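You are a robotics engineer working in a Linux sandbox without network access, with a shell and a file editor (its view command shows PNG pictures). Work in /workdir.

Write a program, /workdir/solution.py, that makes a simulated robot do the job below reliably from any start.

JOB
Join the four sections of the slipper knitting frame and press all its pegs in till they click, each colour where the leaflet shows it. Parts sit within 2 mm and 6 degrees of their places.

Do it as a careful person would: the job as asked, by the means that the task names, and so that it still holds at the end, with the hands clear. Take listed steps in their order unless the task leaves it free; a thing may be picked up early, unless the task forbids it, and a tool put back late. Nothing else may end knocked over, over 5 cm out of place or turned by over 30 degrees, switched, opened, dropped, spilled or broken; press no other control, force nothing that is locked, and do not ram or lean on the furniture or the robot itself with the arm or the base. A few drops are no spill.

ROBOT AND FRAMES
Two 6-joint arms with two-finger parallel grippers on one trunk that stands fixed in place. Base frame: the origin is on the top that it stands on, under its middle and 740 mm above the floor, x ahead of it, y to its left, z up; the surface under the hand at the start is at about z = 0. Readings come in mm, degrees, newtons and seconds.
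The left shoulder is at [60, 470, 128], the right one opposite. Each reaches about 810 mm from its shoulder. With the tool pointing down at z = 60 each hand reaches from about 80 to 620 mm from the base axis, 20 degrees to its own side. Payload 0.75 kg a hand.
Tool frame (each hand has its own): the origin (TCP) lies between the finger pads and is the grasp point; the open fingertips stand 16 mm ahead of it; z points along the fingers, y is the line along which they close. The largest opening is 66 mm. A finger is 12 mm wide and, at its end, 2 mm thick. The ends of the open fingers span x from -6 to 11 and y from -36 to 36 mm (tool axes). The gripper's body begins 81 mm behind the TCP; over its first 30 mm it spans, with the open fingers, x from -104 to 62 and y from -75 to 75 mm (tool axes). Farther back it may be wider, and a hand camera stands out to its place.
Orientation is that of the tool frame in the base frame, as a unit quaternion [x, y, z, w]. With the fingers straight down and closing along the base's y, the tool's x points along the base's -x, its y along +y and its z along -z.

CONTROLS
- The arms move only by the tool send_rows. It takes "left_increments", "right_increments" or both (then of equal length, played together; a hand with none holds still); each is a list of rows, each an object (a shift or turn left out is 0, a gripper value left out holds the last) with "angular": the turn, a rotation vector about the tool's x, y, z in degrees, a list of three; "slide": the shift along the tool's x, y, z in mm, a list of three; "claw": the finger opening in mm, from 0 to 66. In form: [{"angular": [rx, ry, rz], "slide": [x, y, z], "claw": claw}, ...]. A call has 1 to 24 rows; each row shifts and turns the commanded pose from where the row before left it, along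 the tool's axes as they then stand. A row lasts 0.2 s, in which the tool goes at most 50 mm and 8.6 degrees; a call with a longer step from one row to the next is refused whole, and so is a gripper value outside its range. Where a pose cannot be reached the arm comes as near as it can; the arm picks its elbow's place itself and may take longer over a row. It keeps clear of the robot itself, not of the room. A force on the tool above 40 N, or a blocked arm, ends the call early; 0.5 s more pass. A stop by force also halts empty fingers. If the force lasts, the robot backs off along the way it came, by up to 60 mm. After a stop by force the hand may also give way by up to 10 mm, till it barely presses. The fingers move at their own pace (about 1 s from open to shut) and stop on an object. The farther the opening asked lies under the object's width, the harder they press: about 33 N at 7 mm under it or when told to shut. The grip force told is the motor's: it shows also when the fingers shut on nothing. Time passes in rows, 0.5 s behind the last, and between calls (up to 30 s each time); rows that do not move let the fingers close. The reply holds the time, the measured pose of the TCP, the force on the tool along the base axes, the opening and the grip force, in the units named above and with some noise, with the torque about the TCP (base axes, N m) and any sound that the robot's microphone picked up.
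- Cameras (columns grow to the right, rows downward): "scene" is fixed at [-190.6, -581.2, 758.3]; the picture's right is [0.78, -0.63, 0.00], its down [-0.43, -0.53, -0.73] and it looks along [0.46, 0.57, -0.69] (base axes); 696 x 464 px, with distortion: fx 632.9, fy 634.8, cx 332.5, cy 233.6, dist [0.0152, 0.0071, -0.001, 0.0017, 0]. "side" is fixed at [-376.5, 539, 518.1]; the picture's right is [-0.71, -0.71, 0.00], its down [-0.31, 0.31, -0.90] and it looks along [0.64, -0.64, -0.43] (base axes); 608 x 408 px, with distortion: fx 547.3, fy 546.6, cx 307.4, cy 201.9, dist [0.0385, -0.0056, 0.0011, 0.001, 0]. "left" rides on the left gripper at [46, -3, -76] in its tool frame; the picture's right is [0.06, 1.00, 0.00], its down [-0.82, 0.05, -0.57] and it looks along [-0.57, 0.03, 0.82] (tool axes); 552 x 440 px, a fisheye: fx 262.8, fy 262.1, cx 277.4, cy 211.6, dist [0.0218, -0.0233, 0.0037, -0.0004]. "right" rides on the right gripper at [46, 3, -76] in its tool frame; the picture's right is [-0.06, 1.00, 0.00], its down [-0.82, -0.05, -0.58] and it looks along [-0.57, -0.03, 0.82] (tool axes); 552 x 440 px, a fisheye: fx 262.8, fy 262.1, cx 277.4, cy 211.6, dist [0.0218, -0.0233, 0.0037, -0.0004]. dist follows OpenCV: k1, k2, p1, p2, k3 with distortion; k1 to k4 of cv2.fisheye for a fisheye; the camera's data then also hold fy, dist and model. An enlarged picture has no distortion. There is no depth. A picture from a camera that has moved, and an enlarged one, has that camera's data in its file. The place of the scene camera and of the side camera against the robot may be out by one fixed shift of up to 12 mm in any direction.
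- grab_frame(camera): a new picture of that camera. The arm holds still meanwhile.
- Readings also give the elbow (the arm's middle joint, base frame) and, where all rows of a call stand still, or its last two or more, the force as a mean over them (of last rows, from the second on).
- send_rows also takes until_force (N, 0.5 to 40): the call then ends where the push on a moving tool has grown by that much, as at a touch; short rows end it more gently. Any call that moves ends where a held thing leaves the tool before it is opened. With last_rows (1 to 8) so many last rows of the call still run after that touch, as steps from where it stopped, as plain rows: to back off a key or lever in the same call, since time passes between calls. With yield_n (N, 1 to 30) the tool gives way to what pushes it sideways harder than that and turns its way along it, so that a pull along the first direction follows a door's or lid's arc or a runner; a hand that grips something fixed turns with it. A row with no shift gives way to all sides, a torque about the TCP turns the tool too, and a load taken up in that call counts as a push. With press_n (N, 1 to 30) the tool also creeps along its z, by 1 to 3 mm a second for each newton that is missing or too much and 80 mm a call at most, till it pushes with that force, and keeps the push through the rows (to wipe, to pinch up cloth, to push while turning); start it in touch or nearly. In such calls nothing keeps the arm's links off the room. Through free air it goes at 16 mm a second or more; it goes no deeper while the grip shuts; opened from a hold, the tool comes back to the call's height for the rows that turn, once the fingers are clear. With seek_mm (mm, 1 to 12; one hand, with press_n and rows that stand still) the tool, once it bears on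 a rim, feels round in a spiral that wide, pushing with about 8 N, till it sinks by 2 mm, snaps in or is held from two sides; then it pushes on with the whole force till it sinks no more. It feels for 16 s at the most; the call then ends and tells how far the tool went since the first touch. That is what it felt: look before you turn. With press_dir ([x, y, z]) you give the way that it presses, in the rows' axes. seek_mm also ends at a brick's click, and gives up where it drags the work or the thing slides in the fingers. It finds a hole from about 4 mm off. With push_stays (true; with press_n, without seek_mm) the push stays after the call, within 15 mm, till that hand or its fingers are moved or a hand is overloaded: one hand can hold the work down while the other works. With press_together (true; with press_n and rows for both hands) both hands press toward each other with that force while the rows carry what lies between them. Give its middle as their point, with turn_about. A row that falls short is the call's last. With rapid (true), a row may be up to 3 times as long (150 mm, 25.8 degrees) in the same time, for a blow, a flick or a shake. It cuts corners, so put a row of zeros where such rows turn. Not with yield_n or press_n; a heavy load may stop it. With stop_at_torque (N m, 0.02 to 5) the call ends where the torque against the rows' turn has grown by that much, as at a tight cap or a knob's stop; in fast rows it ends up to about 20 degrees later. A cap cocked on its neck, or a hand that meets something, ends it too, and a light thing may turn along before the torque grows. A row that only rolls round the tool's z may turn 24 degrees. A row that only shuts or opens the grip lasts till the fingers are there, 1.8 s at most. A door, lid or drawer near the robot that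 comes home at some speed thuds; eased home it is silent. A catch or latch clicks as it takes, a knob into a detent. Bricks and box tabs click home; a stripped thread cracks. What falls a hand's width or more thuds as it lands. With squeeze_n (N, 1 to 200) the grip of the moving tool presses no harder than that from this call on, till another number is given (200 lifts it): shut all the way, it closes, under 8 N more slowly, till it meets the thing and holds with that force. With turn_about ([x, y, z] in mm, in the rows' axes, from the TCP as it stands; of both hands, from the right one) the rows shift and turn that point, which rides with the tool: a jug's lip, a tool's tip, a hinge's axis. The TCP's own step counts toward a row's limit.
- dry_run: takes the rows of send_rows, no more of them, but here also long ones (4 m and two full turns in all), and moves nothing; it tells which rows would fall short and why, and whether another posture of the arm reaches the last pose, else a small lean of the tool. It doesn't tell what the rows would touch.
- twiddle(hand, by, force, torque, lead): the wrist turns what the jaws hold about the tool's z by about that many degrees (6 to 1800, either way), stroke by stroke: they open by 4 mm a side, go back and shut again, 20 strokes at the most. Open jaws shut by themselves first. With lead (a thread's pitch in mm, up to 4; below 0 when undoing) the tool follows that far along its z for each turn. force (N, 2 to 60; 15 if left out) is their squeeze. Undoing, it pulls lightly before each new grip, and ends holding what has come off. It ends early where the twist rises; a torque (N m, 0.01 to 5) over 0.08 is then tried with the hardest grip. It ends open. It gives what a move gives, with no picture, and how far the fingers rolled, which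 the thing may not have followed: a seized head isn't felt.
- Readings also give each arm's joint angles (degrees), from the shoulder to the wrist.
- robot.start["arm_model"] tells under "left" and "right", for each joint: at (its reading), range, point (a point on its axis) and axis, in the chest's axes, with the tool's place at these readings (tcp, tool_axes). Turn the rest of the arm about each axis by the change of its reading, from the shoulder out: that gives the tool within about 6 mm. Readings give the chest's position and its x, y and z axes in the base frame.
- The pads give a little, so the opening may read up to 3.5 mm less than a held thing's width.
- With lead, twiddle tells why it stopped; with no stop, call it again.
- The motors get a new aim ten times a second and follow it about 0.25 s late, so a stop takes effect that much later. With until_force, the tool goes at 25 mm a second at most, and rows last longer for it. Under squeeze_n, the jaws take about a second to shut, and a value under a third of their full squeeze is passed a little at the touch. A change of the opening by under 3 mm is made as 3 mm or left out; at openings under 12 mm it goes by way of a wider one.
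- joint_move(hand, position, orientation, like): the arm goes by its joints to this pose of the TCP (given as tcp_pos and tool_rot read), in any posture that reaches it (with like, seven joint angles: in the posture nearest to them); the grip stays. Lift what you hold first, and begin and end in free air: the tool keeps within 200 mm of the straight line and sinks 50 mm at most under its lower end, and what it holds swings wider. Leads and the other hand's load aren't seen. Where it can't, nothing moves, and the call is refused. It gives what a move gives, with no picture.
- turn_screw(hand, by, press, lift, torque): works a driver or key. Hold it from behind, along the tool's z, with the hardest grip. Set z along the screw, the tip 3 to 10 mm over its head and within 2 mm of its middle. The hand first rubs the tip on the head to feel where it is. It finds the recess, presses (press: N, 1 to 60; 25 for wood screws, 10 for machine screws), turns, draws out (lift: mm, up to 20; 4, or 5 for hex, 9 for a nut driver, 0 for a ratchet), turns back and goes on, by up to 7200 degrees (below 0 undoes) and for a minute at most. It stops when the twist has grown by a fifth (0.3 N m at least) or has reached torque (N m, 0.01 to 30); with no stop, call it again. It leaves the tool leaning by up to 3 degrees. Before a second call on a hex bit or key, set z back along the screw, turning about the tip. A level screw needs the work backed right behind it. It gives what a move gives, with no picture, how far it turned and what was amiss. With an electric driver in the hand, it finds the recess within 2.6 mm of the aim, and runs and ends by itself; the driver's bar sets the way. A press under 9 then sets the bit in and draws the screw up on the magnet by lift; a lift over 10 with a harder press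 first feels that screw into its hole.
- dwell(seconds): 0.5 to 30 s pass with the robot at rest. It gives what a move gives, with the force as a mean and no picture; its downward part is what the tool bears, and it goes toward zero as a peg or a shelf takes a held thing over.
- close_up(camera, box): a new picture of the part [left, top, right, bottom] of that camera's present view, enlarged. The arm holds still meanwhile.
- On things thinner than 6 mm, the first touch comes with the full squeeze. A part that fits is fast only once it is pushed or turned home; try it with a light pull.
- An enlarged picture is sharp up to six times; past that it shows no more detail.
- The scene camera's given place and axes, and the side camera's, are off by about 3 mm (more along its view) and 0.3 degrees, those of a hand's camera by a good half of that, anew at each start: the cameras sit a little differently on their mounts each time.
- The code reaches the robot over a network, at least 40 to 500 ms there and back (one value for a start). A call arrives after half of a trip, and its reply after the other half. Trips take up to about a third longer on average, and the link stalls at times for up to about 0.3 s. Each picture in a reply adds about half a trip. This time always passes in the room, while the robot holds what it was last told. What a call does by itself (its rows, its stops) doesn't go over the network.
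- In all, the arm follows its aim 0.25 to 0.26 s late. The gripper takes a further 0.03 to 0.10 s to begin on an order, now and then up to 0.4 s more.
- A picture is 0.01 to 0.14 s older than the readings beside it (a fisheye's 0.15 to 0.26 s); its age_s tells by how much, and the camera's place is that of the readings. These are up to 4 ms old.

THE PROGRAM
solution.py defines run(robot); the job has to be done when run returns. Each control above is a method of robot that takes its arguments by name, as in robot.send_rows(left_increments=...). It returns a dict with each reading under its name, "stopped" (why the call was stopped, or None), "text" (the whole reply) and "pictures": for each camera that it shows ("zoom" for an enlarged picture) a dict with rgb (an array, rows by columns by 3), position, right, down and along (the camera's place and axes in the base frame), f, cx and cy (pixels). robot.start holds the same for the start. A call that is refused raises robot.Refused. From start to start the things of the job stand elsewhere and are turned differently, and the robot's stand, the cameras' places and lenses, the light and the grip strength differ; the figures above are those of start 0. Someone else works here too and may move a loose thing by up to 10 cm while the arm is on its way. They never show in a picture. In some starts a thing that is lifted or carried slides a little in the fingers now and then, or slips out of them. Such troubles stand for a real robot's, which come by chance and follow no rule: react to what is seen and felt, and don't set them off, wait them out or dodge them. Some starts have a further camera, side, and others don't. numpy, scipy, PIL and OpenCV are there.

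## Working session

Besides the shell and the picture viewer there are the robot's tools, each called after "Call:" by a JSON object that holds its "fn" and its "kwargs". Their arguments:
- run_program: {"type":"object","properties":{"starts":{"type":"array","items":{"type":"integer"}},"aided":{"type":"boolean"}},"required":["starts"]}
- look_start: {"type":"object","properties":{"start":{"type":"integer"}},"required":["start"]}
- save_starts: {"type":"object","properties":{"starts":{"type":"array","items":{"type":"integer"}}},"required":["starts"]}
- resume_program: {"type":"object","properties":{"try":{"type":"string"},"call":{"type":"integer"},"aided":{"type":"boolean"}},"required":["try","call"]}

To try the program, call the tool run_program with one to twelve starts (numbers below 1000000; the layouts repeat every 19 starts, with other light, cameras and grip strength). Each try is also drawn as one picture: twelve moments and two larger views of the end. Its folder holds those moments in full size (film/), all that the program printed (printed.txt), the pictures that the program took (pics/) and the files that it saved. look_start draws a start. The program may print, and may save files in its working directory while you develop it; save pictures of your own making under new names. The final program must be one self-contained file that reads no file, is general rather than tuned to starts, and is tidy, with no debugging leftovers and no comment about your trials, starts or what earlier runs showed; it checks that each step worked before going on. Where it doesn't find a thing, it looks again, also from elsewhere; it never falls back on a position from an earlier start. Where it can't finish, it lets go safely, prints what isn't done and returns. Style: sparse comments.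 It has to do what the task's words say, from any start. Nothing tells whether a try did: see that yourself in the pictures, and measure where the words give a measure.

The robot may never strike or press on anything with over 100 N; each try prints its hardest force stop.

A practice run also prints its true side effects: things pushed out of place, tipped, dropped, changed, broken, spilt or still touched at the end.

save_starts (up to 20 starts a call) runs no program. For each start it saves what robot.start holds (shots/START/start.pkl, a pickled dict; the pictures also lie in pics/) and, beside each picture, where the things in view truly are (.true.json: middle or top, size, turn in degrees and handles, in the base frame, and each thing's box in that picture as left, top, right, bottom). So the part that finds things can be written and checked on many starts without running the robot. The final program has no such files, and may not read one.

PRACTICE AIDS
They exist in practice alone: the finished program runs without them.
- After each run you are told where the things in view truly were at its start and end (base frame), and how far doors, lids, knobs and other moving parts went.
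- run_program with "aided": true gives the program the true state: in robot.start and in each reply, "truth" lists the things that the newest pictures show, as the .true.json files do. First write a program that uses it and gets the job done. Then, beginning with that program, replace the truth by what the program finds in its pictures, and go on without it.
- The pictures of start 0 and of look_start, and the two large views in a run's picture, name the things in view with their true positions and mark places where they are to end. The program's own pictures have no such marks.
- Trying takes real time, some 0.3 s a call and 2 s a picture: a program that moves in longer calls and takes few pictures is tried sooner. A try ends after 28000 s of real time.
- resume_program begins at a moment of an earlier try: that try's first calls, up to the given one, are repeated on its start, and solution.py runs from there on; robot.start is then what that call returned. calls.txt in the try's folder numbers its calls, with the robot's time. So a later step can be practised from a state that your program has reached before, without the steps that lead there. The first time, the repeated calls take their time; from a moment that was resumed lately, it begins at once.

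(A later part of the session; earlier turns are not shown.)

```bash
cd /workdir; cat src/e_see.py src/f_job.py
```

```text
# ---------------------------------------------------------------- finding parts

BARE = Relief()
PEG_SPREAD = (1.5, 5, 5, 0.2, 0.08, 0.01)
SECTION_SPREAD = (5, 5, 2, 0.08, 0.08, 0.2)


def flat_pose(shape, xy, degrees):
    """The shape lying level with its middle over xy, at z = 0."""
    R = turn(2, degrees * DEG) @ (turn(1, np.pi / 2) if isinstance(shape, Peg) else np.eye(3))
    return pose(R, np.r_[xy, 0] - R @ shape.middle)


def upright_peg(M):
    """The same lying peg with its x axis pointing down as far as it can."""
    y = unit(np.cross(UP, M[:3, 2]))
    return pose(np.c_[np.cross(y, M[:3, 2]), y, M[:3, 2]], M[:3, 3])


def resting_poses(shape, xy, degrees, ground):
    """The ways in which the shape can lie there: level, or tipped over an edge."""
    M = flat_pose(shape, xy, degrees)
    to_world = planar(*xy, 0, degrees)
    points = apply(inv(to_world) @ M, shape.solid)
    support = ground.under(apply(to_world, points), -2)
    needed = support - points[:, 2]
    if np.ptp(support) == 0:
        return [shift(z=needed.max()) @ M]
    pitch, roll = (0.7, 0) if isinstance(shape, Peg) else (0.4, 0.4)
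    found = []
    for dx, dy in [(0, 0), (6, 0), (-6, 0), (0, 6), (0, -6)]:
        z, a, b = linprog([1, dx, dy], -np.c_[np.ones(len(points)), points[:, :2]], -needed,
                          bounds=[(None, None), (-pitch, pitch), (-roll, roll)]).x
        if all(abs(a - a0) + abs(b - b0) > 0.05 for a0, b0, _ in found):
            tipped = pose(rotation(np.arctan([b, -a, 0])), z * UP)
            found.append((a, b, to_world @ tipped @ inv(to_world) @ M))
    return [M for _, _, M in found]


def colour_masks(rgb):
    r, g, b = np.moveaxis(rgb.astype(np.float32) + 3, -1, 0)
    return {'teal': (g > 1.2 * r + 4) & (g > 0.87 * b),
            'purple': (r > 1.1 * g + 2) & (b > 1.2 * g + 2),
            'orange': (r > 1.75 * b) & (g < 0.76 * r),
            'yellow': (r > 1.6 * b) & (g > 0.76 * r) & (g < 1.15 * r),
            'white': (np.minimum(np.minimum(r, g), b) > 0.68 * np.maximum(np.maximum(r, g), b))}


def colour_of(kind):
    return {'lugged': 'teal', 'plain': 'teal', 'straight': 'purple'}.get(kind, kind)


def colour_share(picture, kind, M):
    """How much of the part's visible surface at M has the right colour."""
    shape = SHAPES[kind]
    if isinstance(shape, Peg):
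        x, y, z = grid((-2, 0, 2), (-2, 0, 2), np.arange(STEM + 1, shape.length - 2, 2))
        points = np.c_[x, y, z]
    else:
        points = at_height(shape.rim - 2 * shape.normals, THICK)
    points = apply(M, points)
    uv = picture.project(points)[picture.sees(points)]
    if len(uv) < 5:
        return 0.0
    return colour_masks(picture.sample(picture.smooth, uv[None]))[colour_of(kind)].mean()


def end_kind(picture, M):
    """Which end section lies at M, by the colour where a lug would be; None if that is hidden."""
    x, y = grid(np.arange(55, 68, 2), (-5.5, 5.5))
    points = apply(M, np.c_[x, y, 0 * x + THICK - 1])
    seen = picture.sees(points)
    if seen.mean() < 0.6:
        return None
    teal = colour_masks(picture.sample(picture.smooth, picture.project(points)[None, seen]))['teal']
    return 'lugged' if teal.mean() > 0.7 else 'plain'


class TopView:
    """A picture laid flat on the plane at one height, with x along its columns."""

    def __init__(self, picture, centre, half, z, step):
        self.picture, self.z, self.step = picture, z, step
        self.low = np.array(centre[:2]) - half
        y, x = np.meshgrid(*[np.arange(0, 2 * half, step)] * 2, indexing='ij')
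        self.uv = picture.project(np.stack([x + self.low[0], y + self.low[1], 0 * x + z], -1))
        self.seen = picture.shows(self.uv, 2 * THICK)

    def match(self, layers, templates, count, least, apart):
        """The best separate places of the turned templates, as (score, xy, degrees)."""
        angles = list(templates)
        scores = np.array([sum(cv2.filter2D(layer, -1, kernel, borderType=cv2.BORDER_CONSTANT)
                               for layer, kernel in zip(layers, templates[a])) for a in angles])
        best, found = scores.max(0), []
        while len(found) < count and best.max() > least:
            v, u = np.unravel_index(best.argmax(), best.shape)
            found.append((best[v, u], self.low + self.step * np.array([u, v]),
                          angles[scores[:, v, u].argmax()]))
            cv2.circle(best, (int(u), int(v)), int(apart / self.step), 0, -1)
        return found

    def share(self, mask, xy):
        u, v = np.clip((xy - self.low) / self.step, 0, len(mask) - 1).astype(int).T
        return mask[v, u].mean()

    def places(self, xy, rise, ground):
        """Where on the line of sight through a point of this plane a middle may be, rise above the ground."""
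        eye, low, high = self.picture.camera[:3, 3], ground.under(xy, -8), ground.under(xy, 12)
        levels = np.linspace(low, high, 3) if high - low > RACK_HEIGHT + 1 else [ground.under(xy)]
        return [eye[:2] + (xy - eye[:2]) * (eye[2] - z - rise) / (eye[2] - self.z) for z in levels]


@lru_cache(None)
def edge_templates(kind, step):
    shape, templates = SHAPES[kind], {}
    size = int(30 / step)
    for degrees in range(0, 360, 6):
        M = flat_pose(shape, (0, 0), degrees)
        points, tangents, weights = shape.contour(apply(inv(M), 300 * UP))
        cells = np.round(apply(M, points)[:, :2] / step).astype(int) + size
        tangents = tangents @ M[:3, :3].T
        doubled = -(tangents[:, 0] + 1j * tangents[:, 1]) ** 2 * weights * (np.abs(tangents[:, 2]) < 0.6)
        kernel = np.zeros((2 * size + 1,) * 2, complex)
        np.add.at(kernel, (cells[:, 1], cells[:, 0]), doubled / np.abs(doubled).sum())
        templates[degrees] = kernel.real.astype(np.float32), kernel.imag.astype(np.float32)
    return templates


@lru_cache(None)
def area_templates(kind, step):
    shape, templates = SHAPES[kind], {}
    y, x = np.meshgrid(*[np.arange(-int(62 / step), int(62 / step) + 1) * step] * 2, indexing='ij')
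    for degrees in range(0, 180 if kind == 'straight' else 360, 5):
        M = inv(flat_pose(shape, (0, 0), degrees))
        inside = shape.covers(apply(M, np.stack([x, y, 0 * x], -1))[..., :2]).astype(np.float32)
        around = cv2.dilate(inside, np.ones((2 * int(5 / step) + 1,) * 2)) - inside
        templates[degrees] = [(inside - 0.6 * around) / inside.sum()]
    return templates


def peg_candidates(picture, centre, half, ground):
    view = TopView(picture, centre, half, MAT_TOP + PEG_RADIUS - 1, 0.6)
    image = picture.sample(picture.channels, view.uv)
    slope = cv2.Sobel(image, -1, 1, 0, scale=1 / 8) + 1j * cv2.Sobel(image, -1, 0, 1, scale=1 / 8)
    doubled = (slope ** 2).sum(2) / (4 * image[..., 0] + 16)
    nearby = cv2.GaussianBlur(np.abs(doubled), (0, 0), 2.0)
    doubled *= view.seen / (nearby + np.abs(doubled) + 6 * np.median(np.abs(doubled)[view.seen]))
    layers = [cv2.GaussianBlur(part.astype(np.float32), (0, 0), 0.7) for part in (doubled.real, doubled.imag)]
    found = [('white', *hit) for hit in view.match(layers, edge_templates('white', 0.6), 22, 0.17, 8)]
    masks = colour_masks(picture.sample(picture.smooth, view.uv))
    yellow = cv2.dilate(cv2.erode(np.uint8(masks['yellow'] & view.seen), np.ones((6, 6))), np.ones((40, 40)))
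    if yellow.any():
        found += [('yellow', *hit) for hit in
                  view.match([layer * yellow for layer in layers], edge_templates('yellow', 0.6), 3, 0.15, 5)]
    for kind, score, xy, degrees in found:
        axis = np.array([np.cos(degrees * DEG), np.sin(degrees * DEG)])
        spine = xy + np.arange(-7, 13)[:, None] * axis
        if kind == 'white' and view.share(masks['orange'], spine) > 0.4:
            kind = 'orange'
        if view.share(masks[kind], spine) > 0.4:
            yield kind, [M for place in view.places(xy, PEG_RADIUS, ground) for flip in (0, 1) for M in
                         resting_poses(SHAPES[kind], place - 5 * flip * axis, degrees + 180 * flip, ground)]


def section_candidates(picture, centre, half, ground):
    view = TopView(picture, centre, half + 20, MAT_TOP + THICK / 2, 1.5)
    masks = colour_masks(picture.sample(picture.smooth, view.uv))
    for kind in ('lugged', 'plain', 'straight'):
        layer = (masks[colour_of(kind)] & view.seen).astype(np.float32)
        if layer.sum() > 200:
            for score, xy, degrees in view.match([layer], area_templates(kind, 1.5), 3, 0.45, 14):
                yield kind, [M for place in view.places(xy, THICK / 2, ground) for a in (0, -7, 7)
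                             for M in resting_poses(SHAPES[kind], place, degrees + a, ground)]


def narrowing(picture, point, play):
    """Edge search ranges in pixels, from play mm at this point down to the finest."""
    distance = np.linalg.norm(point - picture.camera[:3, 3])
    return np.round(np.geomspace(max(play * picture.focal[0] / distance, 4), 2, 7))


def fit_part(picture, kind, guesses, play=3.0):
    """The part near the best of these poses; play is how far they may be off, in mm."""
    shape = SHAPES[kind]
    spread = PEG_SPREAD if isinstance(shape, Peg) else SECTION_SPREAD
    reaches = narrowing(picture, apply(guesses[0], shape.middle), play)
    best = None
    for guess in guesses:
        M, share, _ = picture.fit(shape, guess, spread, reaches)
        if best is None or share > best.share:
            best = Part(kind, M, share)
        if share > 0.93:
            break
    if best.is_peg and best.pose[2, 2] < 0.7:
        best.pose = upright_peg(best.pose)
    return best


def follow_part(picture, kind, M, play=3.0):
    """Refits a part that should still be at about M."""
    part = fit_part(picture, kind, [M], play)
    if part.share < 0.8:
        moves = [shift(x, y) @ M for x, y in arc(play, 0, 300, 6)]
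        part = max(part, fit_part(picture, kind, moves, play), key=lambda p: p.share)
    part.share *= colour_share(picture, kind, part.pose) > 0.5
    mark(picture, kind, part.pose, part.share)
    return part


def seen_share(picture, part):
    return picture.sees(part.solid()).mean()


def clash(a, b):
    """Whether two parts take up the same room."""
    if np.linalg.norm(a.middle - b.middle) > 80:
        return False
    if a.is_peg and not b.is_peg:
        a, b = b, a
    if b.is_peg:
        core = np.linspace(3, b.shape.length - 3, 12)[:, None] * UP
    else:
        core = at_height(b.shape.rim - 2.5 * b.shape.normals, THICK / 2)
    x, y, z = apply(inv(a.pose) @ b.pose, core).T
    if a.is_peg:
        return (np.hypot(x, y) < a.shape.radius(z) + 1.5).mean() > 0.2
    return (a.shape.covers(np.c_[x, y]) & (z > 0) & (z < THICK)).mean() > 0.25


def fit_end(picture, part):
    """An end section as the kind that it really is, or None if the picture doesn't tell."""
    lugged, plain = (fit_part(picture, kind, [part.pose], 1.5) for kind in ('lugged', 'plain'))
    kind = end_kind(picture, lugged.pose)
    return kind and (lugged if kind == 'lugged' and lugged.share > plain.share - 0.07 else plain)


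def plausible(picture, part):
    on_paper = part.kind == 'white' and part.middle[0] > LEAFLET
    return (part.share > (0.8 if on_paper else 0.68) and colour_share(picture, part.kind, part.pose) > 0.6
            and seen_share(picture, part) > 0.65 and part.gap() > -5)


def detect(picture, centre, half, known=()):
    """The parts, other than the known ones, that the picture shows whole within half of the centre."""
    found, ground = [], Relief([p for p in known if not (p.is_peg and p.fitted)]) if known else BARE
    picture = picture.behind(known)
    for kind, guesses in [*section_candidates(picture, centre, half, ground),
                          *peg_candidates(picture, centre, half, ground)]:
        guesses = [M for M in guesses if seen_share(picture, Part(kind, M)) > 0.6
                   and not any(clash(Part(kind, M), part) for part in known)]
        if not guesses:
            continue
        part = fit_part(picture, kind, guesses, 2.0 if isinstance(SHAPES[kind], Peg) else 4.0)
        if colour_of(kind) == 'teal' and part.share > 0.5:
            part = fit_end(picture, part)
        if part and plausible(picture, part):
            found.append(part)
    kept = []
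    for part in sorted(found, key=lambda p: -p.share):
        if not any(clash(part, other) for other in kept):
            kept.append(part)
            mark(picture, part.kind, part.pose, part.share)
    return kept


# ---------------------------------------------------------------- looking about and travelling

TILE = 95.0


def square(point, half):
    return at_height(box(half, half), 0) + point


def around(points, margin):
    return np.vstack([points + margin * k * e for e in np.eye(3) for k in (1, -1)])


class Workbench:
    """The two arms and what is known of the parts."""

    def __init__(self, robot):
        self.robot, self.parts, self.load = robot, [], None
        views = [Picture(robot.start['pictures'][name]) for name in ('scene', 'side')
                 if name in robot.start['pictures']]
        base = inv(max((locate_mat(view) for view in views), key=lambda found: found[1])[0])
        self.arms = [Arm(robot, side, base) for side in ('left', 'right')]
        self.posts = [(base[:2, 3], 70, 100), (base[:2, 3], 45, 1000)]
        self.posts += [(arm.shoulder[:2], 105, 75) for arm in self.arms]

    def relief(self, without=(), blocks=()):
        reach = max([LEAFLET] + [part.solid()[:, 0].max() + 8 for part in without])
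        return Relief([p for p in self.parts if p not in without], self.posts, reach, blocks)

    def loose(self, kind=None):
        return [p for p in self.parts if not p.fitted and kind in (None, p.kind)]

    def missing(self, kind):
        return KIT[kind] - sum(p.kind == kind for p in self.parts)

    def other(self, arm):
        return self.arms[arm is self.arms[0]]

    def carries(self, arm):
        return self.load is not None and self.load.grasp.arm is arm

    def travel(self, arm, goal, claw=None, rest=2):
        """Goes to a pose through free air, with or without a part in the hand."""
        relief, start = self.relief(), arm.pose()
        body = np.vstack([GRIPPER_BODY, finger_points(max(arm.reading('opening'), claw or 0))])
        if self.carries(arm):
            body, claw = np.vstack([body, apply(self.load.held, self.load.shape.solid[::3])]), None

        def room(poses):
            poses = np.array(poses)
            return np.minimum(relief.room(apply_all(poses, body), 12), 20 + 5 * arm.margin(poses))

        def route(lift, aside):
            height = max(start[2, 3], goal[2, 3]) + lift
            A, B = (shift(z=height - M[2, 3]) @ M if lift else M for M in (start, goal))
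            across = arm.path(A, B)
            bow = aside * np.sin(np.pi * np.arange(1, len(across) + 1) / len(across))
            across = [shift(x=b) @ M for b, M in zip(bow, across)]
            return across, (arm.path(start, A) + across + arm.path(B, goal) if lift else across)

        near = np.linalg.norm(offset(start, goal) * [1, 1, 1, 100, 100, 100]) < 50
        needed = min(14, room([start, goal]).min() - 2) if near else 14
        best = None
        for lift, aside in [(0, 0), (1, 0), (15, 0), (30, 0), (50, 0), (20, -50), (20, 50), (80, 0),
                            (80, -90), (80, 90), (140, 0), (140, -90), (140, 90)]:
            across, poses = route(lift, aside)
            free = room(across).min()
            if best is None or free > best[0] + 3:
                best = free, poses
            if free >= needed:
                best = free, poses
                break
        else:
            log('   tight route', best[0], needed)
        arm.follow(best[1], rest=rest, claw=claw)

    def park(self, arm):
        place = arm.shoulder * [1, 1, 0] + [210, 0, 230]
        if np.linalg.norm(arm.pose()[:3, 3] - place) > 40:
            self.travel(arm, pose(pointing(0), place), rest=0)

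    def viewpoint(self, arm, point, distance, like=None):
        """A free tool pose that sees the point from above, or at about the yaw and tilt in like."""
        yaw, tilt, lean = grid(np.arange(-180, 180, 15), np.arange(-45, 46, 7.5), np.arange(-30, 31, 10))
        R = pointing(yaw, tilt, lean)
        sight = R @ SIGHT
        poses = pose(R, point - distance * sight - R @ arm.mount[:3, 3])
        margin = arm.margin(poses)
        cost = np.arccos(-sight[:, 2]) / DEG + 0.5 * np.maximum(0, 15 - margin)
        if like is None:
            cost += 0.04 * np.abs(arm.joints_for(poses) - arm.joints()).max(1) / DEG
        else:
            cost = 0.2 * cost + 0.5 * np.abs(wrap(yaw - like[0])) + np.abs(tilt - like[1])
        relief = self.relief()
        for k in np.argsort(cost):
            if margin[k] > 3 and relief.hand_room(poses[k], 66) > 20:
                return poses[k]
        return None

    def go_and_see(self, arm, point, distance, like=None):
        M = self.viewpoint(arm, point, distance, like)
        if M is not None:
            self.park(self.other(arm))
            self.travel(arm, M, claw=66)
        return M is not None

    def tiles(self, arm):
        spots = [np.array([x, y, MAT_TOP]) for y in np.arange(-375, 376, 150) for x in (-105, 20, 145)]
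        mine = [s for s in spots if np.linalg.norm(s - arm.shoulder)
                <= np.linalg.norm(s - self.other(arm).shoulder)]
        return sorted(mine, key=lambda s: (-np.linalg.norm(s[1] - arm.shoulder[1]),
                                           s[0] * (-1) ** round(s[1] / 150 - 0.5)))

    def survey(self, arm):
        """Calibrates the arm against the mat while it photographs its side of the table."""
        side = np.sign(arm.shoulder[1])
        wholes, pictures = [], []
        for y, yaw, tilt, distance in [(150, 0, 7, 320), (210, 50, 30, 300), (120, -60, 25, 280),
                                       (170, -90, -35, 260), (150, 90, -35, 260), (100, 90, 45, 240),
                                       (230, -130, 7, 220), (230, 130, 7, 220)]:
            if self.go_and_see(arm, np.array([0, side * y, MAT_TOP]), distance, (side * (yaw - 45), tilt)):
                wholes.append(arm.picture())
                arm.calibrate(wholes[-1:])
        for spot in self.tiles(arm):
            if self.go_and_see(arm, spot, 290):
                wholes.append(arm.picture())
                arm.calibrate(wholes[-1:])
                pictures.append((arm.picture(square(spot, TILE)), spot))
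        arm.calibrate(wholes, afresh=True)
        log('calibrated', arm.side, arm.errors / np.r_[1, 1, 1, [DEG] * 15, 1, 1, 1, [DEG] * 3], arm.misfit)
        for picture, spot in pictures:
            arm.place(picture)
            self.note(picture, spot)

    def note(self, picture, centre, half=TILE + 15):
        """Brings the list of loose parts up to date with a picture."""
        fixed = [part for part in self.parts if part.fitted]
        found, picture = detect(picture, centre, half, fixed), picture.behind(fixed)
        for old in self.loose():
            if (seen_share(picture, old) > 0.9 and not any(clash(new, old) for new in found)
                    and follow_part(picture, old.kind, old.pose).share < 0.5):
                log('   gone', old.kind, old.middle)
                self.parts.remove(old)
        for new in found:
            rivals = [old for old in self.parts if clash(new, old)]
            if all(new.share > old.share - 0.1 and not old.fitted for old in rivals):
                new.failures = max([0] + [old.failures for old in rivals])
                self.parts = [p for p in self.parts if p not in rivals] + [new]
        for part in sorted(self.loose(), key=lambda p: p.share + (p in found) / 4):
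            if self.missing(part.kind) < 0:
                log('   extra', part.kind, part.middle, part.share)
                self.parts.remove(part)

    def look(self, point, distance=270, like=None):
        point = np.r_[point[:2], MAT_TOP]
        for arm in sorted(self.arms, key=lambda arm: np.linalg.norm(point - arm.shoulder)
                          + 0.3 * np.linalg.norm(point - arm.pose()[:3, 3])):
            if self.go_and_see(arm, point, distance, like):
                self.note(arm.picture(square(point, TILE)), point)
                return

    def seek(self, kind, point):
        """Looks for a part that has gone from this point, there and then all round it."""
        log('seek', kind, point)
        known = len(self.loose(kind))
        self.look(point)
        for spot in point[:2] + np.array(arc(110, 0, 300, 6)):
            if (self.missing(kind) > 0 and len(self.loose(kind)) <= known
                    and -260 < spot[0] < 220 and abs(spot[1]) < 480):
                self.look(spot)

    def search_everywhere(self, kind, attempt):
        """Goes over the whole table again, from other angles each time."""
        for arm in self.arms:
            for spot in self.tiles(arm):
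                if self.loose(kind):
                    return
                self.look(spot + [30, 60, 0] * np.array([(-1) ** attempt, attempt % 3 - 1, 0]), 250,
                          (heading(spot - arm.shoulder) + 70 * (attempt % 3 - 1), 7 - 15 * (attempt % 2)))
```

```bash
cd /workdir; cat src/g_hand.py dev/hooks.py dev/ex.py
```

```text
# ---------------------------------------------------------------- picking up and putting down

HOVER = 45.0
FINGERTIP = np.array([3.5, 0, TIP])


class Grasp:
    """The tool's pose in a part's frame, the part's width there, and how far to open for it."""

    def __init__(self, arm, part, local, width, opening, aside, goal):
        self.arm, self.part, self.local, self.goal = arm, part, local, goal
        self.width, self.opening, self.aside, self.cost = width, opening, aside, 0.0
        self.origin = part.middle

    def tool(self):
        return self.part.pose @ self.local @ shift(y=self.aside)


def tips_below(R, contact):
    """How far the fingertips reach below a point of the tool."""
    return -((finger_outline(9, [1], [0]) * [1, 0, 1] - contact) @ R.T)[:, 2].min()


def peg_hold(along, yaw, tilt, lean=0.0):
    """The tool at a lying peg's axis, with its tips just off the surface."""
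    R = pointing(yaw, tilt, lean)
    contact, depth = np.array([3.8 - tilt / 10, 0, 11]), 5.0 - abs(tilt) / 40
    level = pose(R, [along, 0, 0] - R @ contact + (tips_below(R, contact) - depth) * UP)
    return pose(turn(1, -np.pi / 2), [0, 0, 0]) @ level


def holds(part):
    """The ways to hold a part from above, as (tool pose in its frame, width, cost)."""
    tilts = [(0, 0), (-15, 2), (15, 2), (-30, 5), (30, 5)]
    if part.is_peg:
        n = part.shape.length
        places = [(26.5, 12.2, 0), (22, 12.2, 1), (31, 12.2, 1)] if n > 40 else [(20.5, 12.2, 0)]
        places += [(13, 12.2, 7), (n - 4, 12.2, 7), (5, 7.2, 9)]
        for yaw, (tilt, tilt_cost) in product((0, 180), tilts):
            for (along, width, cost), (lean, lean_cost) in product(places, [(0, 0), (-14, 3), (14, 3)]):
                yield peg_hold(along, yaw, tilt, lean), width, cost + tilt_cost + lean_cost
            for aside in (0, -2.5, 2.5):
                yield shift(y=aside) @ peg_hold(n / 2, yaw + 90, tilt), n, 14 + tilt_cost + abs(aside)
        return
    if part.kind == 'straight':
        places = [(x, 0, 0, 22.3, abs(x) / 8) for x in (0, -9, 9)]
    else:
        angles = (0, -25, 25, -45, 45) if part.kind == 'plain' else (-33, 33, -48, 48)
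        places = [(RING * np.cos(a * DEG), RING * np.sin(a * DEG), a + 90, 23.5, abs(a) / 15) for a in angles]
        places += [(56, 0, 0, 18, 4)] if part.kind == 'lugged' else []
    for x, y, direction, width, cost in places:
        for yaw in (0, 180):
            for tilt, tilt_cost in tilts:
                R, contact = pointing(direction + yaw, tilt), np.array([3.8, 0, 9.0])
                height = tips_below(R, contact) + 3.5
                yield pose(R, [x, y, height] - R @ contact), width, cost + 2 * tilt_cost


def crowding(relief, M, opening):
    """A cost for fingers that come down on or close to something."""
    points = apply(M, finger_points(opening))
    floor = BARE.under(points).clip(0, MAT_TOP)
    height = np.maximum(points[:, 2], floor)
    return 8 * max(0, (floor - points[:, 2]).max() - 1.5) + sum(
        cost * np.clip((relief.under(points, margin) - height).max() / 3, 0, 1)
        for margin, cost in [(0, 25), (1, 8), (3, 4)])


def reach_costs(arm, relief, poses):
    """Costs for tool poses near the joints' limits or near something; infinite beyond them."""
    margin = np.min([arm.margin(M) for M in (poses, poses @ shift(z=-HOVER), shift(z=35) @ poses)], 0)
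    room = np.zeros(len(poses))
    room[margin > 1] = relief.room(apply_all(poses[margin > 1], GRIPPER_BODY), 5)
    return np.where(room > 2, 0.3 * np.maximum(0, 12 - margin) + 0.4 * np.maximum(0, 14 - room), np.inf)


class Handler(Workbench):
    def best_grasp(self, arm, part, ways, goals=None, goal_costs=lambda tools: 0):
        """The cheapest of these ways to take the part such that it can be put at one of the goals."""
        relief, best = self.relief(without=[part]), None
        ways = list(ways)
        costs = np.array([way[2] for way in ways], float)
        costs += np.random.default_rng(part.failures).uniform(0, 4 * part.failures, len(ways))
        costs += reach_costs(arm, relief, part.pose @ np.array([way[0] for way in ways]))
        for k in np.argsort(costs):
            (local, width, _), cost, goal = ways[k], costs[k], None
            if cost >= (best.cost if best else np.inf):
                break
            if goals is not None:
                extra = goal_costs(goals @ local) + reach_costs(arm, relief, goals @ local)
                cost, goal = cost + extra.min(), goals[extra.argmin()]
            for spare, aside, tight in [(14, 0, 0), (9, 0, 1.5), (9, -2, 4), (9, 2, 4), (5, 0, 5),
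                                        (6, -2.5, 9), (6, 2.5, 9)]:
                if cost + tight < (best.cost if best else np.inf):
                    grasp = Grasp(arm, part, local, width, width + spare, aside, goal)
                    grasp.cost = cost + tight + crowding(relief, grasp.tool(), grasp.opening)
                    if best is None or grasp.cost < best.cost:
                        best = grasp
        return best

    def refit(self, arm, part):
        """Looks closely at a loose part from where the hand is; finds it anew if it has gone."""
        others = [other for other in self.parts if other is not part]
        picture = arm.picture(around(part.solid(), 12 if part.is_peg else 24)).behind(others)
        found = [follow_part(picture, part.kind, part.pose)]
        if colour_of(part.kind) == 'teal' and end_kind(picture, found[0].pose) not in (None, part.kind):
            found[0].share = 0
        if found[0].share < 0.75 or found[0].gap() < -4:
            picture = arm.picture(around(part.solid(), 35))
            for known in ([p for p in others if p.fitted], others):
                found += [new for new in detect(picture, part.middle, 60, known)
                          if new.kind == part.kind and not any(clash(new, other) for other in others)]
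                if found[1:]:
                    break
        log('  refit', part.kind, [(round(f.share, 2), round(f.gap(), 1), f.middle - part.middle) for f in found])
        found = [new for new in found if new.share > 0.55 and new.gap() > -4]
        if not found:
            self.parts.remove(part)
            self.seek(part.kind, part.middle)
            raise Setback(f'the {part.kind} part was not where it had been')
        part.pose = max(found, key=lambda new: new.share - np.linalg.norm(new.middle - part.middle) / 300).pose

    def check_load(self, arm, picture=None):
        """Measures how the part sits in the fingers."""
        part = self.load
        if arm.reading('opening') < 3:
            raise Setback(f'the {part.kind} part is not in the fingers')
        picture = picture or arm.picture(around(apply(arm.pose() @ part.held, part.shape.solid), 6))
        guess = picture.tool @ part.held

        def worth(fit):
            return fit.share - min(0.12, np.linalg.norm(fit.pose[:3, 2] - guess[:3, 2]))

        pads = picture.tool @ shift(3.8, 0, 10)
        slid = [pads @ pose(turn(1, a * DEG), [x, 0, z]) @ inv(pads) @ guess
                for a, x, z in product((0, -12, 12, -25, 25, -38, 38), (0, -5, 5), (0, 5))]
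        found = max((fit_part(picture, part.kind, [guess], play) for play in (0.8, 3)), key=worth)
        for guesses in ([shift(x, y) @ guess for x, y in arc(3, 0, 300, 6)], slid):
            if found.share < 0.75:
                found = max(found, fit_part(picture, part.kind, guesses), key=worth)
        mark(picture, part.kind, found.pose, found.share)
        log('  in hand', part.kind, round(found.share, 2), offset(inv(part.held), inv(found.pose) @ picture.tool) / [1, 1, 1, DEG, DEG, DEG])
        if found.share < 0.55:
            raise Setback(f'the {part.kind} part sits badly in the fingers')
        part.pose, part.held = found.pose, inv(picture.tool) @ found.pose

    def take(self, grasp):
        arm, part = grasp.arm, grasp.part
        log('take', part.kind, part.middle, arm.side, 'cost', round(grasp.cost, 1), grasp.opening, grasp.aside)
        part.failures += 1
        self.park(self.other(arm))
        planned = grasp.tool()
        self.travel(arm, planned @ shift(z=-HOVER), claw=min(66, grasp.width + 22))
        self.refit(arm, part)
        M = grasp.tool()
        if np.linalg.norm(offset(planned, M) * [1, 1, 1, 40, 40, 40]) > 12:
            raise Setback(f'the {part.kind} part has shifted')
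        above = shift(z=13 if part.is_peg else 18) @ M
        arm.move(above, claw=grasp.opening)
        arm.settle(above, 1.3, 3)
        arm.move(M, step=5)
        arm.settle(M, 1.3, 2)
        if arm.pose()[2, 3] > M[2, 3] + 1.3:
            arm.sink(FINGERTIP, min(3, arm.pose()[2, 3] - M[2, 3]))
        log('  at grasp', arm.pose()[:3, 3] - M[:3, 3], arm.reading('contact_force'))
        if arm.pose()[2, 3] > M[2, 3] + 4:
            raise Setback('the fingers came down on something')
        arm.set_claw(0)
        part.grasp, part.held = grasp, inv(arm.pose()) @ part.pose
        part.held[1, 3] = inv(grasp.local)[1, 3]
        self.parts.remove(part)
        self.load = part
        arm.move(shift(z=30) @ arm.pose(), step=10, rest=1)
        log('  opening', arm.reading('opening'), arm.reading('gripper_force'))
        self.check_load(arm)

    def let_go(self, back, spare=7):
        """Opens the fingers a little and draws them out along this shift."""
        part, arm, self.load = self.load, self.load.grasp.arm, None
        part.pose = arm.pose() @ part.held
        self.parts.append(part)
        arm.set_claw(part.grasp.width + spare)
        arm.move(shift(*back) @ arm.pose(), step=8, rest=0)

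    def laying_pose(self, goal):
        """The tool pose that lays the held part at the goal, or as nearly so as the hand can."""
        part, arm = self.load, self.load.grasp.arm
        M = goal @ inv(part.held)
        if arm.margin(M) < 0 or self.relief().room(apply(M, GRIPPER_BODY), 3) < 0:
            M = goal @ part.grasp.local
        lowest = apply(M, np.vstack([apply(part.held, part.shape.solid), finger_points(9)]))[:, 2].min()
        return shift(z=MAT_TOP - lowest) @ M

    def put(self, goal, look=True):
        part, arm = self.load, self.load.grasp.arm
        self.travel(arm, shift(z=30) @ self.laying_pose(goal))
        if look:
            self.check_load(arm)
        M = self.laying_pose(goal)
        arm.move(shift(z=6) @ M, step=12)
        arm.move(shift(z=-0.5) @ M, step=3)
        log('  down', arm.pose()[:3, 3] - M[:3, 3], arm.reading('contact_force'))
        self.let_go(22 * UP)
        part.pose = shift(*(apply(goal, part.shape.middle) - part.middle) * UP) @ part.pose
        arm.move(M @ shift(z=-HOVER), claw=min(66, part.grasp.width + 22))
        self.refit(arm, part)
import pickle as _pickle, os as _os
np.set_printoptions(precision=2, suppress=True, linewidth=200)
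DEV = {'calls': 0, 't': 0, 'kept': [], 'on': False, 'notes': []}
def log(*a):
    print(f"[{DEV['calls']} {DEV['t']:.0f}]", *a, flush=True, file=DEV.get('out'))
class Abort(Exception): pass
def setback(trouble):
    log('SETBACK', str(trouble)[:150]); DEV['setbacks'] = DEV.get('setbacks', 0) + 1
    if DEV['setbacks'] > DEV.get('most', 6) or DEV['t'] > DEV.get('until', 3000): raise Abort('too many setbacks')
def keep(arm, picture):
    picture.call = DEV['calls']
    DEV['kept'].append(dict(call=DEV['calls'], side=arm.side, joints=picture.joints, tool=picture.tool, camera=picture.camera,
        opening=arm.reading('opening'), data={k: v for k, v in picture.data.items() if k != 'rgb'}, marks=[]))
    picture.marks = DEV['kept'][-1]['marks']
def mark(picture, kind, M, share=0):
    if hasattr(picture, 'marks'): picture.marks.append((kind, inv(picture.camera) @ M, share))
def checkpoint(job, name=''):
    if not DEV['on']: return
    holders = [job] + list(job.arms); robot = job.robot
    for h in holders: h.robot = None
    _pickle.dump((job, DEV['calls'], robot.start), open(f"ck_{DEV['calls']:04d}.pkl", 'wb'))
    for h in holders: h.robot = robot
    log('== checkpoint', name)
class Proxy:
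    def __init__(s, robot, start=None):
        s._r = robot; s.start = start or robot.start; s.Refused = robot.Refused; s.calls = []
    def __getattr__(s, n):
        f = getattr(s._r, n)
        def g(**kw):
            r = f(**kw); DEV['calls'] += 1; DEV['t'] = r.get('t', DEV['t'])
            s.calls.append((DEV['calls'], n, kw, {k: v for k, v in r.items() if k != 'pictures'})); return r
        return g
def dev_run(robot, body, ck=None, call=None):
    import traceback, time
    DEV['on'] = True; DEV['out'] = open('log.txt', 'w'); job = None; start = None; t0 = time.time()
    if ck:
        job, DEV['calls'], start = _pickle.load(open(ck, 'rb'))
    if call: DEV['calls'] = call
    p = Proxy(robot, start)
    if job:
        for h in [job] + list(job.arms): h.robot = p
        if 'left_tcp_pos' in robot.start:
            for a in job.arms: a.reply = robot.start
    try: body(p, job)
    except Abort as e: print('ABORT', e)
    except Exception: print(traceback.format_exc())
    finally:
        _pickle.dump(dict(kept=DEV['kept'], calls=p.calls, notes=DEV['notes']), open('dev.pkl', 'wb')); print('real', round(time.time() - t0), 'calls', DEV['calls'], 't', DEV['t'])
from sol import *
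S=np.array([1,1,1,DEG,DEG,DEG])
def sounds(arm):
    t=arm.reply['text'];return [l for l in t.split('\n') if not l.startswith(('left_','right_','t:','chest','right j','left j'))]
def state(arm,tag,local=None,goal=None):
    F=arm.reply.get(arm.side+'_mean force',arm.reading('contact_force'))
    log(tag,'' if local is None else offset(goal,arm.pose()@local)/S,'F',np.array(F),'T',arm.reading('wrist_torque'),'open',arm.reading('opening'),sounds(arm))
```

```bash
cd /workdir; sed -n 1,290p src/h_build.py
```

```text
# ---------------------------------------------------------------- the frame

# The leaflet's order: each section's seat against the lugged end, then (section, hole) and colour.
SEATS = [('lugged', np.eye(4)), ('straight', planar(-28.45, RING, 0, 0)),
         ('straight', planar(-28.45, -RING, 0, 0)), ('plain', planar(-56.9, 0, 0, 180))]
END_COLOURS = ['orange', 'white', 'white', 'orange']
PEGS = {**{(0, n): colour for n, colour in enumerate(END_COLOURS)},
        **{(k, n): 'white' for k in (1, 2) for n in (0, 1)},
        **{(3, n): colour for n, colour in enumerate(END_COLOURS)}, (0, 4): 'yellow'}
STANDS_PROUD, SEEMS_HOME = 8.0, 4.5
FRAME_MIDDLE, FRAME_HALF = np.array([-16.5, 0, THICK]), np.array([87.5, 47])


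def footprint(site, margin):
    return apply(site, at_height(box(*FRAME_HALF + margin), 0) + FRAME_MIDDLE)[:, :2]


def in_footprint(site, points, margin):
    return (np.abs((apply(inv(site), points) - FRAME_MIDDLE)[:, :2]) < FRAME_HALF + margin).all(1).any()


def levelled(M):
    return planar(*M[:3, 3], heading(M[:, 0]))


def fitting_holds(part):
    """Holds from which the part can go into the frame. A lying peg is taken at 45 degrees, so that
    a quarter turn of the hand stands it up."""
    if not part.is_peg:
        return list(holds(part))
    along = 26.8 if part.shape.length > 40 else 22.5
    return [(peg_hold(along, 180, -45, lean), 12.2, abs(lean) / 4) for lean in (0, -10, 10)]


class Site(Handler):
    """Chooses and clears a place for the frame, and brings parts to the arm that builds it."""

    def __init__(self, robot):
        super().__init__(robot)
        self.main, self.site, self.searches = None, None, 0

    def choose_site(self):
        racks = np.vstack([at_height(along_polygon(box(a, b), 10)[0] + (x, y), 0) for x, y, a, b, _ in RACKS])
        solids = [part.solid() for part in self.loose() if part.kind != 'lugged']
        centre_line = (self.arms[0].shoulder[1] + self.arms[1].shoulder[1]) / 2
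        options = []
        for arm, x, y, yaw in product(self.arms, (-58, -42, -26, -10), range(-225, 226, 10), (90, -90)):
            site = planar(x, y, MAT_TOP, yaw) @ shift(x=-FRAME_MIDDLE[0])
            reach = np.linalg.norm(footprint(site, -10) - arm.shoulder[:2], axis=1)
            if not in_footprint(site, racks, 12):
                cost = 6 * sum(in_footprint(site, solid, 18) for solid in solids)
                cost += 0.5 * max(0, reach.max() - 440) + 0.5 * max(0, 215 - reach.min())
                cost += 0.15 * max(0, 200 - abs(y - centre_line)) + 0.01 * abs(x + 42)
                options.append((cost, arm, site))
        cost, self.main, self.site = min(options, key=lambda option: option[0])
        log('site', self.main.side, self.site[:2, 3], heading(self.site[:, 0]), 'cost', cost)

    def free_spots(self, part, arm, near):
        """Poses on the mat where an arm could lay the part for the main arm, and their costs."""
        x, y, yaw = grid(np.arange(-96, 97, 12), np.arange(-300, 301, 12), np.arange(0, 360, 30))
        level = flat_pose(part.shape, (0, 0), 0)
        level = shift(z=-apply(level, part.shape.solid)[:, 2].min()) @ level
        spots = pose(turn(2, yaw * DEG), np.c_[x, y, 0 * x + MAT_TOP]) @ level
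        spots = spots[np.hypot(x - arm.shoulder[0], y - arm.shoulder[1]) < 590]
        relief = self.relief([part], [(footprint(self.site, 18), 60)])
        points = apply_all(spots, part.shape.solid[::11])
        free = ((relief.under(points, 10) <= MAT_TOP) & (np.abs(points[..., :2]) < MAT_HALF - 5).all(-1)).all(1)
        spots, points = spots[free], points[free]
        costs = 4 * (relief.under(points, 20) > MAT_TOP).any(1)
        costs = costs + 0.012 * np.linalg.norm(spots[:, :2, 3] - near[:2], axis=1)
        costs += np.min([reach_costs(self.main, relief, spots @ way[0])
                         for way in sorted(fitting_holds(part), key=lambda way: way[2])[:2 - part.is_peg]], 0)
        for user, easy in [(arm, 530), (self.main, 560)]:
            costs += np.maximum(0, np.linalg.norm((points.mean(1) - user.shoulder)[:, :2], axis=1) - easy) / 12
        best = np.argsort(costs)[:150]
        return spots[best], costs[best]

    def moving_grasp(self, parts):
        """The easiest grasp, by either arm, that takes one of these parts to a free spot."""
        first = [self.best_grasp(arm, part, holds(part)) for part in parts for arm in self.arms]
        best = None
        for grasp in sorted(filter(None, first), key=lambda grasp: grasp.cost)[:3]:
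            arm, part = grasp.arm, grasp.part
            if best is None or grasp.cost + 4 < best.cost:
                spots, costs = self.free_spots(part, arm, part.middle)
                grasp = len(spots) and self.best_grasp(arm, part, holds(part), spots, lambda tools: costs)
                best = min(filter(None, [best, grasp]), key=lambda grasp: grasp.cost, default=None)
        return best

    def shift_one(self, grasp):
        if grasp is None:
            raise Setback('there is no way to take the part')
        self.take(grasp)
        self.put(grasp.goal)
        grasp.part.failures = 0

    def clear_site(self, margin, but=None):
        for _ in range(12):
            parts = [p for p in self.loose() if p.kind != but and in_footprint(self.site, p.solid(), margin)]
            if not parts:
                return
            self.shift_one(self.moving_grasp(parts))

    def fetch(self, kind, *goals):
        """Ends with a part of this kind in the main hand, held so that it can be fitted."""
        for attempt in range(4):
            if not self.loose(kind):
                self.searches += 1
                self.search_everywhere(kind, self.searches)
            if not self.loose(kind):
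                raise Setback(f'no {kind} part is to be seen')
            direct = [self.best_grasp(self.main, part, fitting_holds(part), *goals) for part in self.loose(kind)]
            direct = min(filter(None, direct), default=None, key=lambda grasp: grasp.cost
                         + np.linalg.norm(grasp.origin - apply(self.site, FRAME_MIDDLE)) / 100)
            moving = None if direct and direct.cost < 10 + 5 * attempt else self.moving_grasp(self.loose(kind))
            if direct and (moving is None or direct.cost < moving.cost + 2):
                self.take(direct)
                return direct.goal
            self.shift_one(moving)
        raise Setback(f'no {kind} part could be brought within reach')

    def free_hands(self):
        """Lifts the hands, and lays down what they hold or looks for it if it has fallen."""
        part, fell_at = self.load, None
        if part:
            part.grasp.arm.set_claw(0)
            if part.grasp.arm.reading('opening') < 3:
                self.load, fell_at = None, part.grasp.arm.pose()[:3, 3]
        for arm in self.arms:
            if arm.pose()[2, 3] < 90:
                arm.follow([shift(z=z) @ arm.pose() for z in (0, 3, 6, 10, 15, 24, 35)])
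        if self.load:
            arm = part.grasp.arm
            spots, costs = self.free_spots(part, arm, part.grasp.origin)
            costs = costs.clip(0, 50) + reach_costs(arm, self.relief(), spots @ part.grasp.local)
            self.put(spots[costs.argmin()], look=False)
        elif part:
            self.seek(part.kind, fell_at)


class Builder(Site):
    def __init__(self, robot):
        super().__init__(robot)
        self.sections, self.pegs = [], {}

    # ------------------------------------------------------------ seeing the frame

    def home(self, hole):
        """The pose of a peg that is fully in this hole."""
        section = self.sections[hole[0]]
        return section.pose @ shift(*section.shape.holes[hole[1]], THICK - STEM)

    def with_pegs(self, sections, only_home=False):
        return sections + [peg for hole, peg in self.pegs.items()
                           if self.sections[hole[0]] in sections and peg.clicked >= only_home]

    def move_frame(self, sections, by):
        for part in self.with_pegs(sections):
            part.pose = by @ part.pose
        self.site = planar(*self.sections[0].pose[:2, 3], MAT_TOP, heading(self.sections[0].pose[:, 0]))

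    def see_frame(self, picture, each=(), guesses=()):
        """Fits the frame as a whole, then some sections on their own; says whether it was found."""
        picture = picture.behind([self.load] if self.load else [])
        M, frame = self.sections[0].pose, self.with_pegs(self.sections)
        whole = Joined(self.with_pegs(self.sections, True), frame, M)

        def fit(guess, play):
            found, share, _ = picture.fit(whole, levelled(guess), (5, 5, 2, 0.005, 0.005, 0.05),
                                          narrowing(picture, M[:3, 3], play))
            return share - 0.15 * (end_kind(picture, found) == 'plain'), share, found

        best = max([fit(M, 1.5)] + [fit(guess, 3.5) for guess in [M, *guesses]], key=by_score)
        for guess in [shift(x, y) @ M @ planar(0, 0, 0, degrees) for x, y, degrees in
                      [(0, 0, -4), (0, 0, 4)] + [(x, y, 0) for r in (4, 9) for x, y in arc(r, 0, 300, 6)]]:
            if best[0] < 0.78:
                best = max(best, fit(guess, 3.5), key=by_score)
        if best[0] < 0.78:
            best = max(best, fit(best[2], 3.5), key=by_score)
        _, share, found = best
        log('  frame', round(share, 2), offset(M, found) / [1, 1, 1, DEG, DEG, DEG])
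        if share < 0.5:
            return False
        self.move_frame(self.sections, found @ inv(M))
        for section in each:
            M, section.share, _ = picture.fit(
                Joined(self.with_pegs([section], True), frame, section.pose), section.pose,
                (0.5, 0.5, 0.05, 0.001, 0.001, 0.015), narrowing(picture, M[:3, 3], 1.5))
            log('    ', section.kind, round(section.share, 2), offset(section.pose, M) / [1, 1, 1, DEG, DEG, DEG])
            if section.share > 0.6:
                self.move_frame([section], M @ inv(section.pose))
        for section in self.sections:
            mark(picture, section.kind, section.pose, share)
        return True

    def overlook(self, like=None):
        """A picture of the whole frame from above; finds the frame again if it has been moved."""
        for distance, half in [(185, 90), (330, 170), (185, 90)]:
            middle = apply(self.sections[0].pose, FRAME_MIDDLE)
            self.go_and_see(self.main, middle, distance, like)
            picture = self.main.picture(square(middle, half))
            guesses = [poses[0] @ planar(0, 0, 0, flip) @ inv(section.pose) @ self.sections[0].pose
                       for kind, poses in (section_candidates(picture, middle, half, BARE) if half > 100 else ())
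                       for section in self.sections if section.kind == kind
                       for flip in ((0, 180) if kind == 'straight' else (0,))]
            if self.see_frame(picture, self.sections, guesses) and half < 100:
                return picture
        raise Setback('the frame is not to be seen')

    def see_peg(self, picture, hole):
        """How far the peg in this hole stands above its seat, or None if it is not seen there."""
        peg, home, eye = self.pegs[hole], self.home(hole), picture.camera[:3, 3]
        picture = picture.behind([other for other in self.pegs.values()
                                  if np.linalg.norm(other.middle - eye) < np.linalg.norm(peg.middle - eye) - 3])
        leans = [(0, 0)] + arc(4 * DEG, 0, 300, 6) + arc(9 * DEG, 0, 315, 8)
        guesses = [home, shift(z=4) @ home] + [home @ pose(rotation([a, b, 0]), STANDS_PROUD * UP)
                                               for a, b in leans]
        M, share, _ = max((picture.fit(Standing(peg.shape), guess, (0.4, 0.4, 3, 0.03, 0.03, 0.01),
                                       narrowing(picture, home[:3, 3], 1.5)) for guess in guesses),
                          key=lambda fit: fit[1])
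        mark(picture, peg.kind, M, share)
        log('  peg', hole, round(share, 2), offset(home, M) / [1, 1, 1, DEG, DEG, DEG])
        if share < 0.55 or colour_share(picture, peg.kind, M) < 0.4:
            return None
        peg.pose = M
        return M[2, 3] - home[2, 3]

    # ------------------------------------------------------------ putting a held part in

    def measure(self, target, near):
        """Looks at the held part and the frame in one picture."""
        arm, part = self.main, self.load
        solid = apply(arm.pose() @ part.held, part.shape.solid)
        picture = arm.picture(np.vstack([around(solid, 5), square(target, 42)]))
        self.check_load(arm, picture)
        if not self.see_frame(picture, near):
            raise Setback('the frame is not where it had been')

    def hover(self, goal, key, gap):
        """Holds the part so that the shoulder would lower its key point on to the goal's."""
        arm, part = self.main, self.load
        velocity = arm.rates(apply(part.held, key))[0][:, 1]
        M = shift(*velocity * gap / velocity[2]) @ goal @ inv(part.held)
        if arm.margin(M) < -1 or self.relief().room(apply(M, GRIPPER_BODY), 2) < gap + 2:
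            raise Setback(f'the {part.kind} part is held too far askew')
        arm.move(M, step=10)
        arm.settle(M, 2.0, 2)

    def line_up(self, goal, key, within):
        arm, part = self.main, self.load
        point, target = apply(part.held, key), apply(goal, key)
        for k in range(10):
            miss = target - arm.landing(point, target[2])
            error = offset(arm.pose() @ part.held, goal)[3:] / DEG
            gap = apply(arm.pose(), point)[2] - target[2]
            log('  miss', miss[:2], error, round(gap, 1))
            if np.linalg.norm(miss) > 4 or np.hypot(*error[:2]) > 2.5 or not 1.2 < gap < 8:
                self.hover(goal, key, 4)
            elif np.linalg.norm(miss) + 0.5 * abs(error[2]) * (not part.is_peg) > within + 0.03 * k:
                arm.trim(point, miss, None if part.is_peg else error[2] * DEG)
            else:
                break

    def ease_in(self, goal, key, near):
        """Pushes lightly on a part that seems to be starting in; says whether it is in."""
        arm, part = self.main, self.load
        pushes, enough = ((8, 5), 4) if part.is_peg else ((3, 3, 3), 2.2)
        tips = key + np.outer([-1, 1], [0, RING * (part.kind == 'plain'), 0])
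        for newtons in (0, *pushes):
            if newtons:
                arm.lean_on(apply(part.held, key), newtons)
            self.measure(apply(goal(), key), near)
            errors = apply(goal(), tips) - apply(part.pose, tips)
            aside, depth = np.linalg.norm(errors[:, :2], axis=1).max(), errors[:, 2].min()
            log('  entered?', newtons, -errors.mean(0), round(depth, 1), offset(goal(), part.pose)[3:] / DEG, arm.reading('contact_force'))
            if depth > enough or (depth < 0.6 and (aside > 1.2 or np.ptp(errors[:, 2]) > 2)):
                break
        return depth > 1.6 and (part.is_peg or aside < 3)

    def enter(self, seat, key, height, depth, near, within):
        """Starts the held part into the frame, whose top it touches at this height above its seat."""
        arm, part = self.main, self.load

        def goal():
            return shift(z=height) @ seat()

        M = shift(z=12) @ goal() @ inv(part.held)
        body = np.vstack([finger_points(part.grasp.width), apply(part.held, part.shape.solid)])
```

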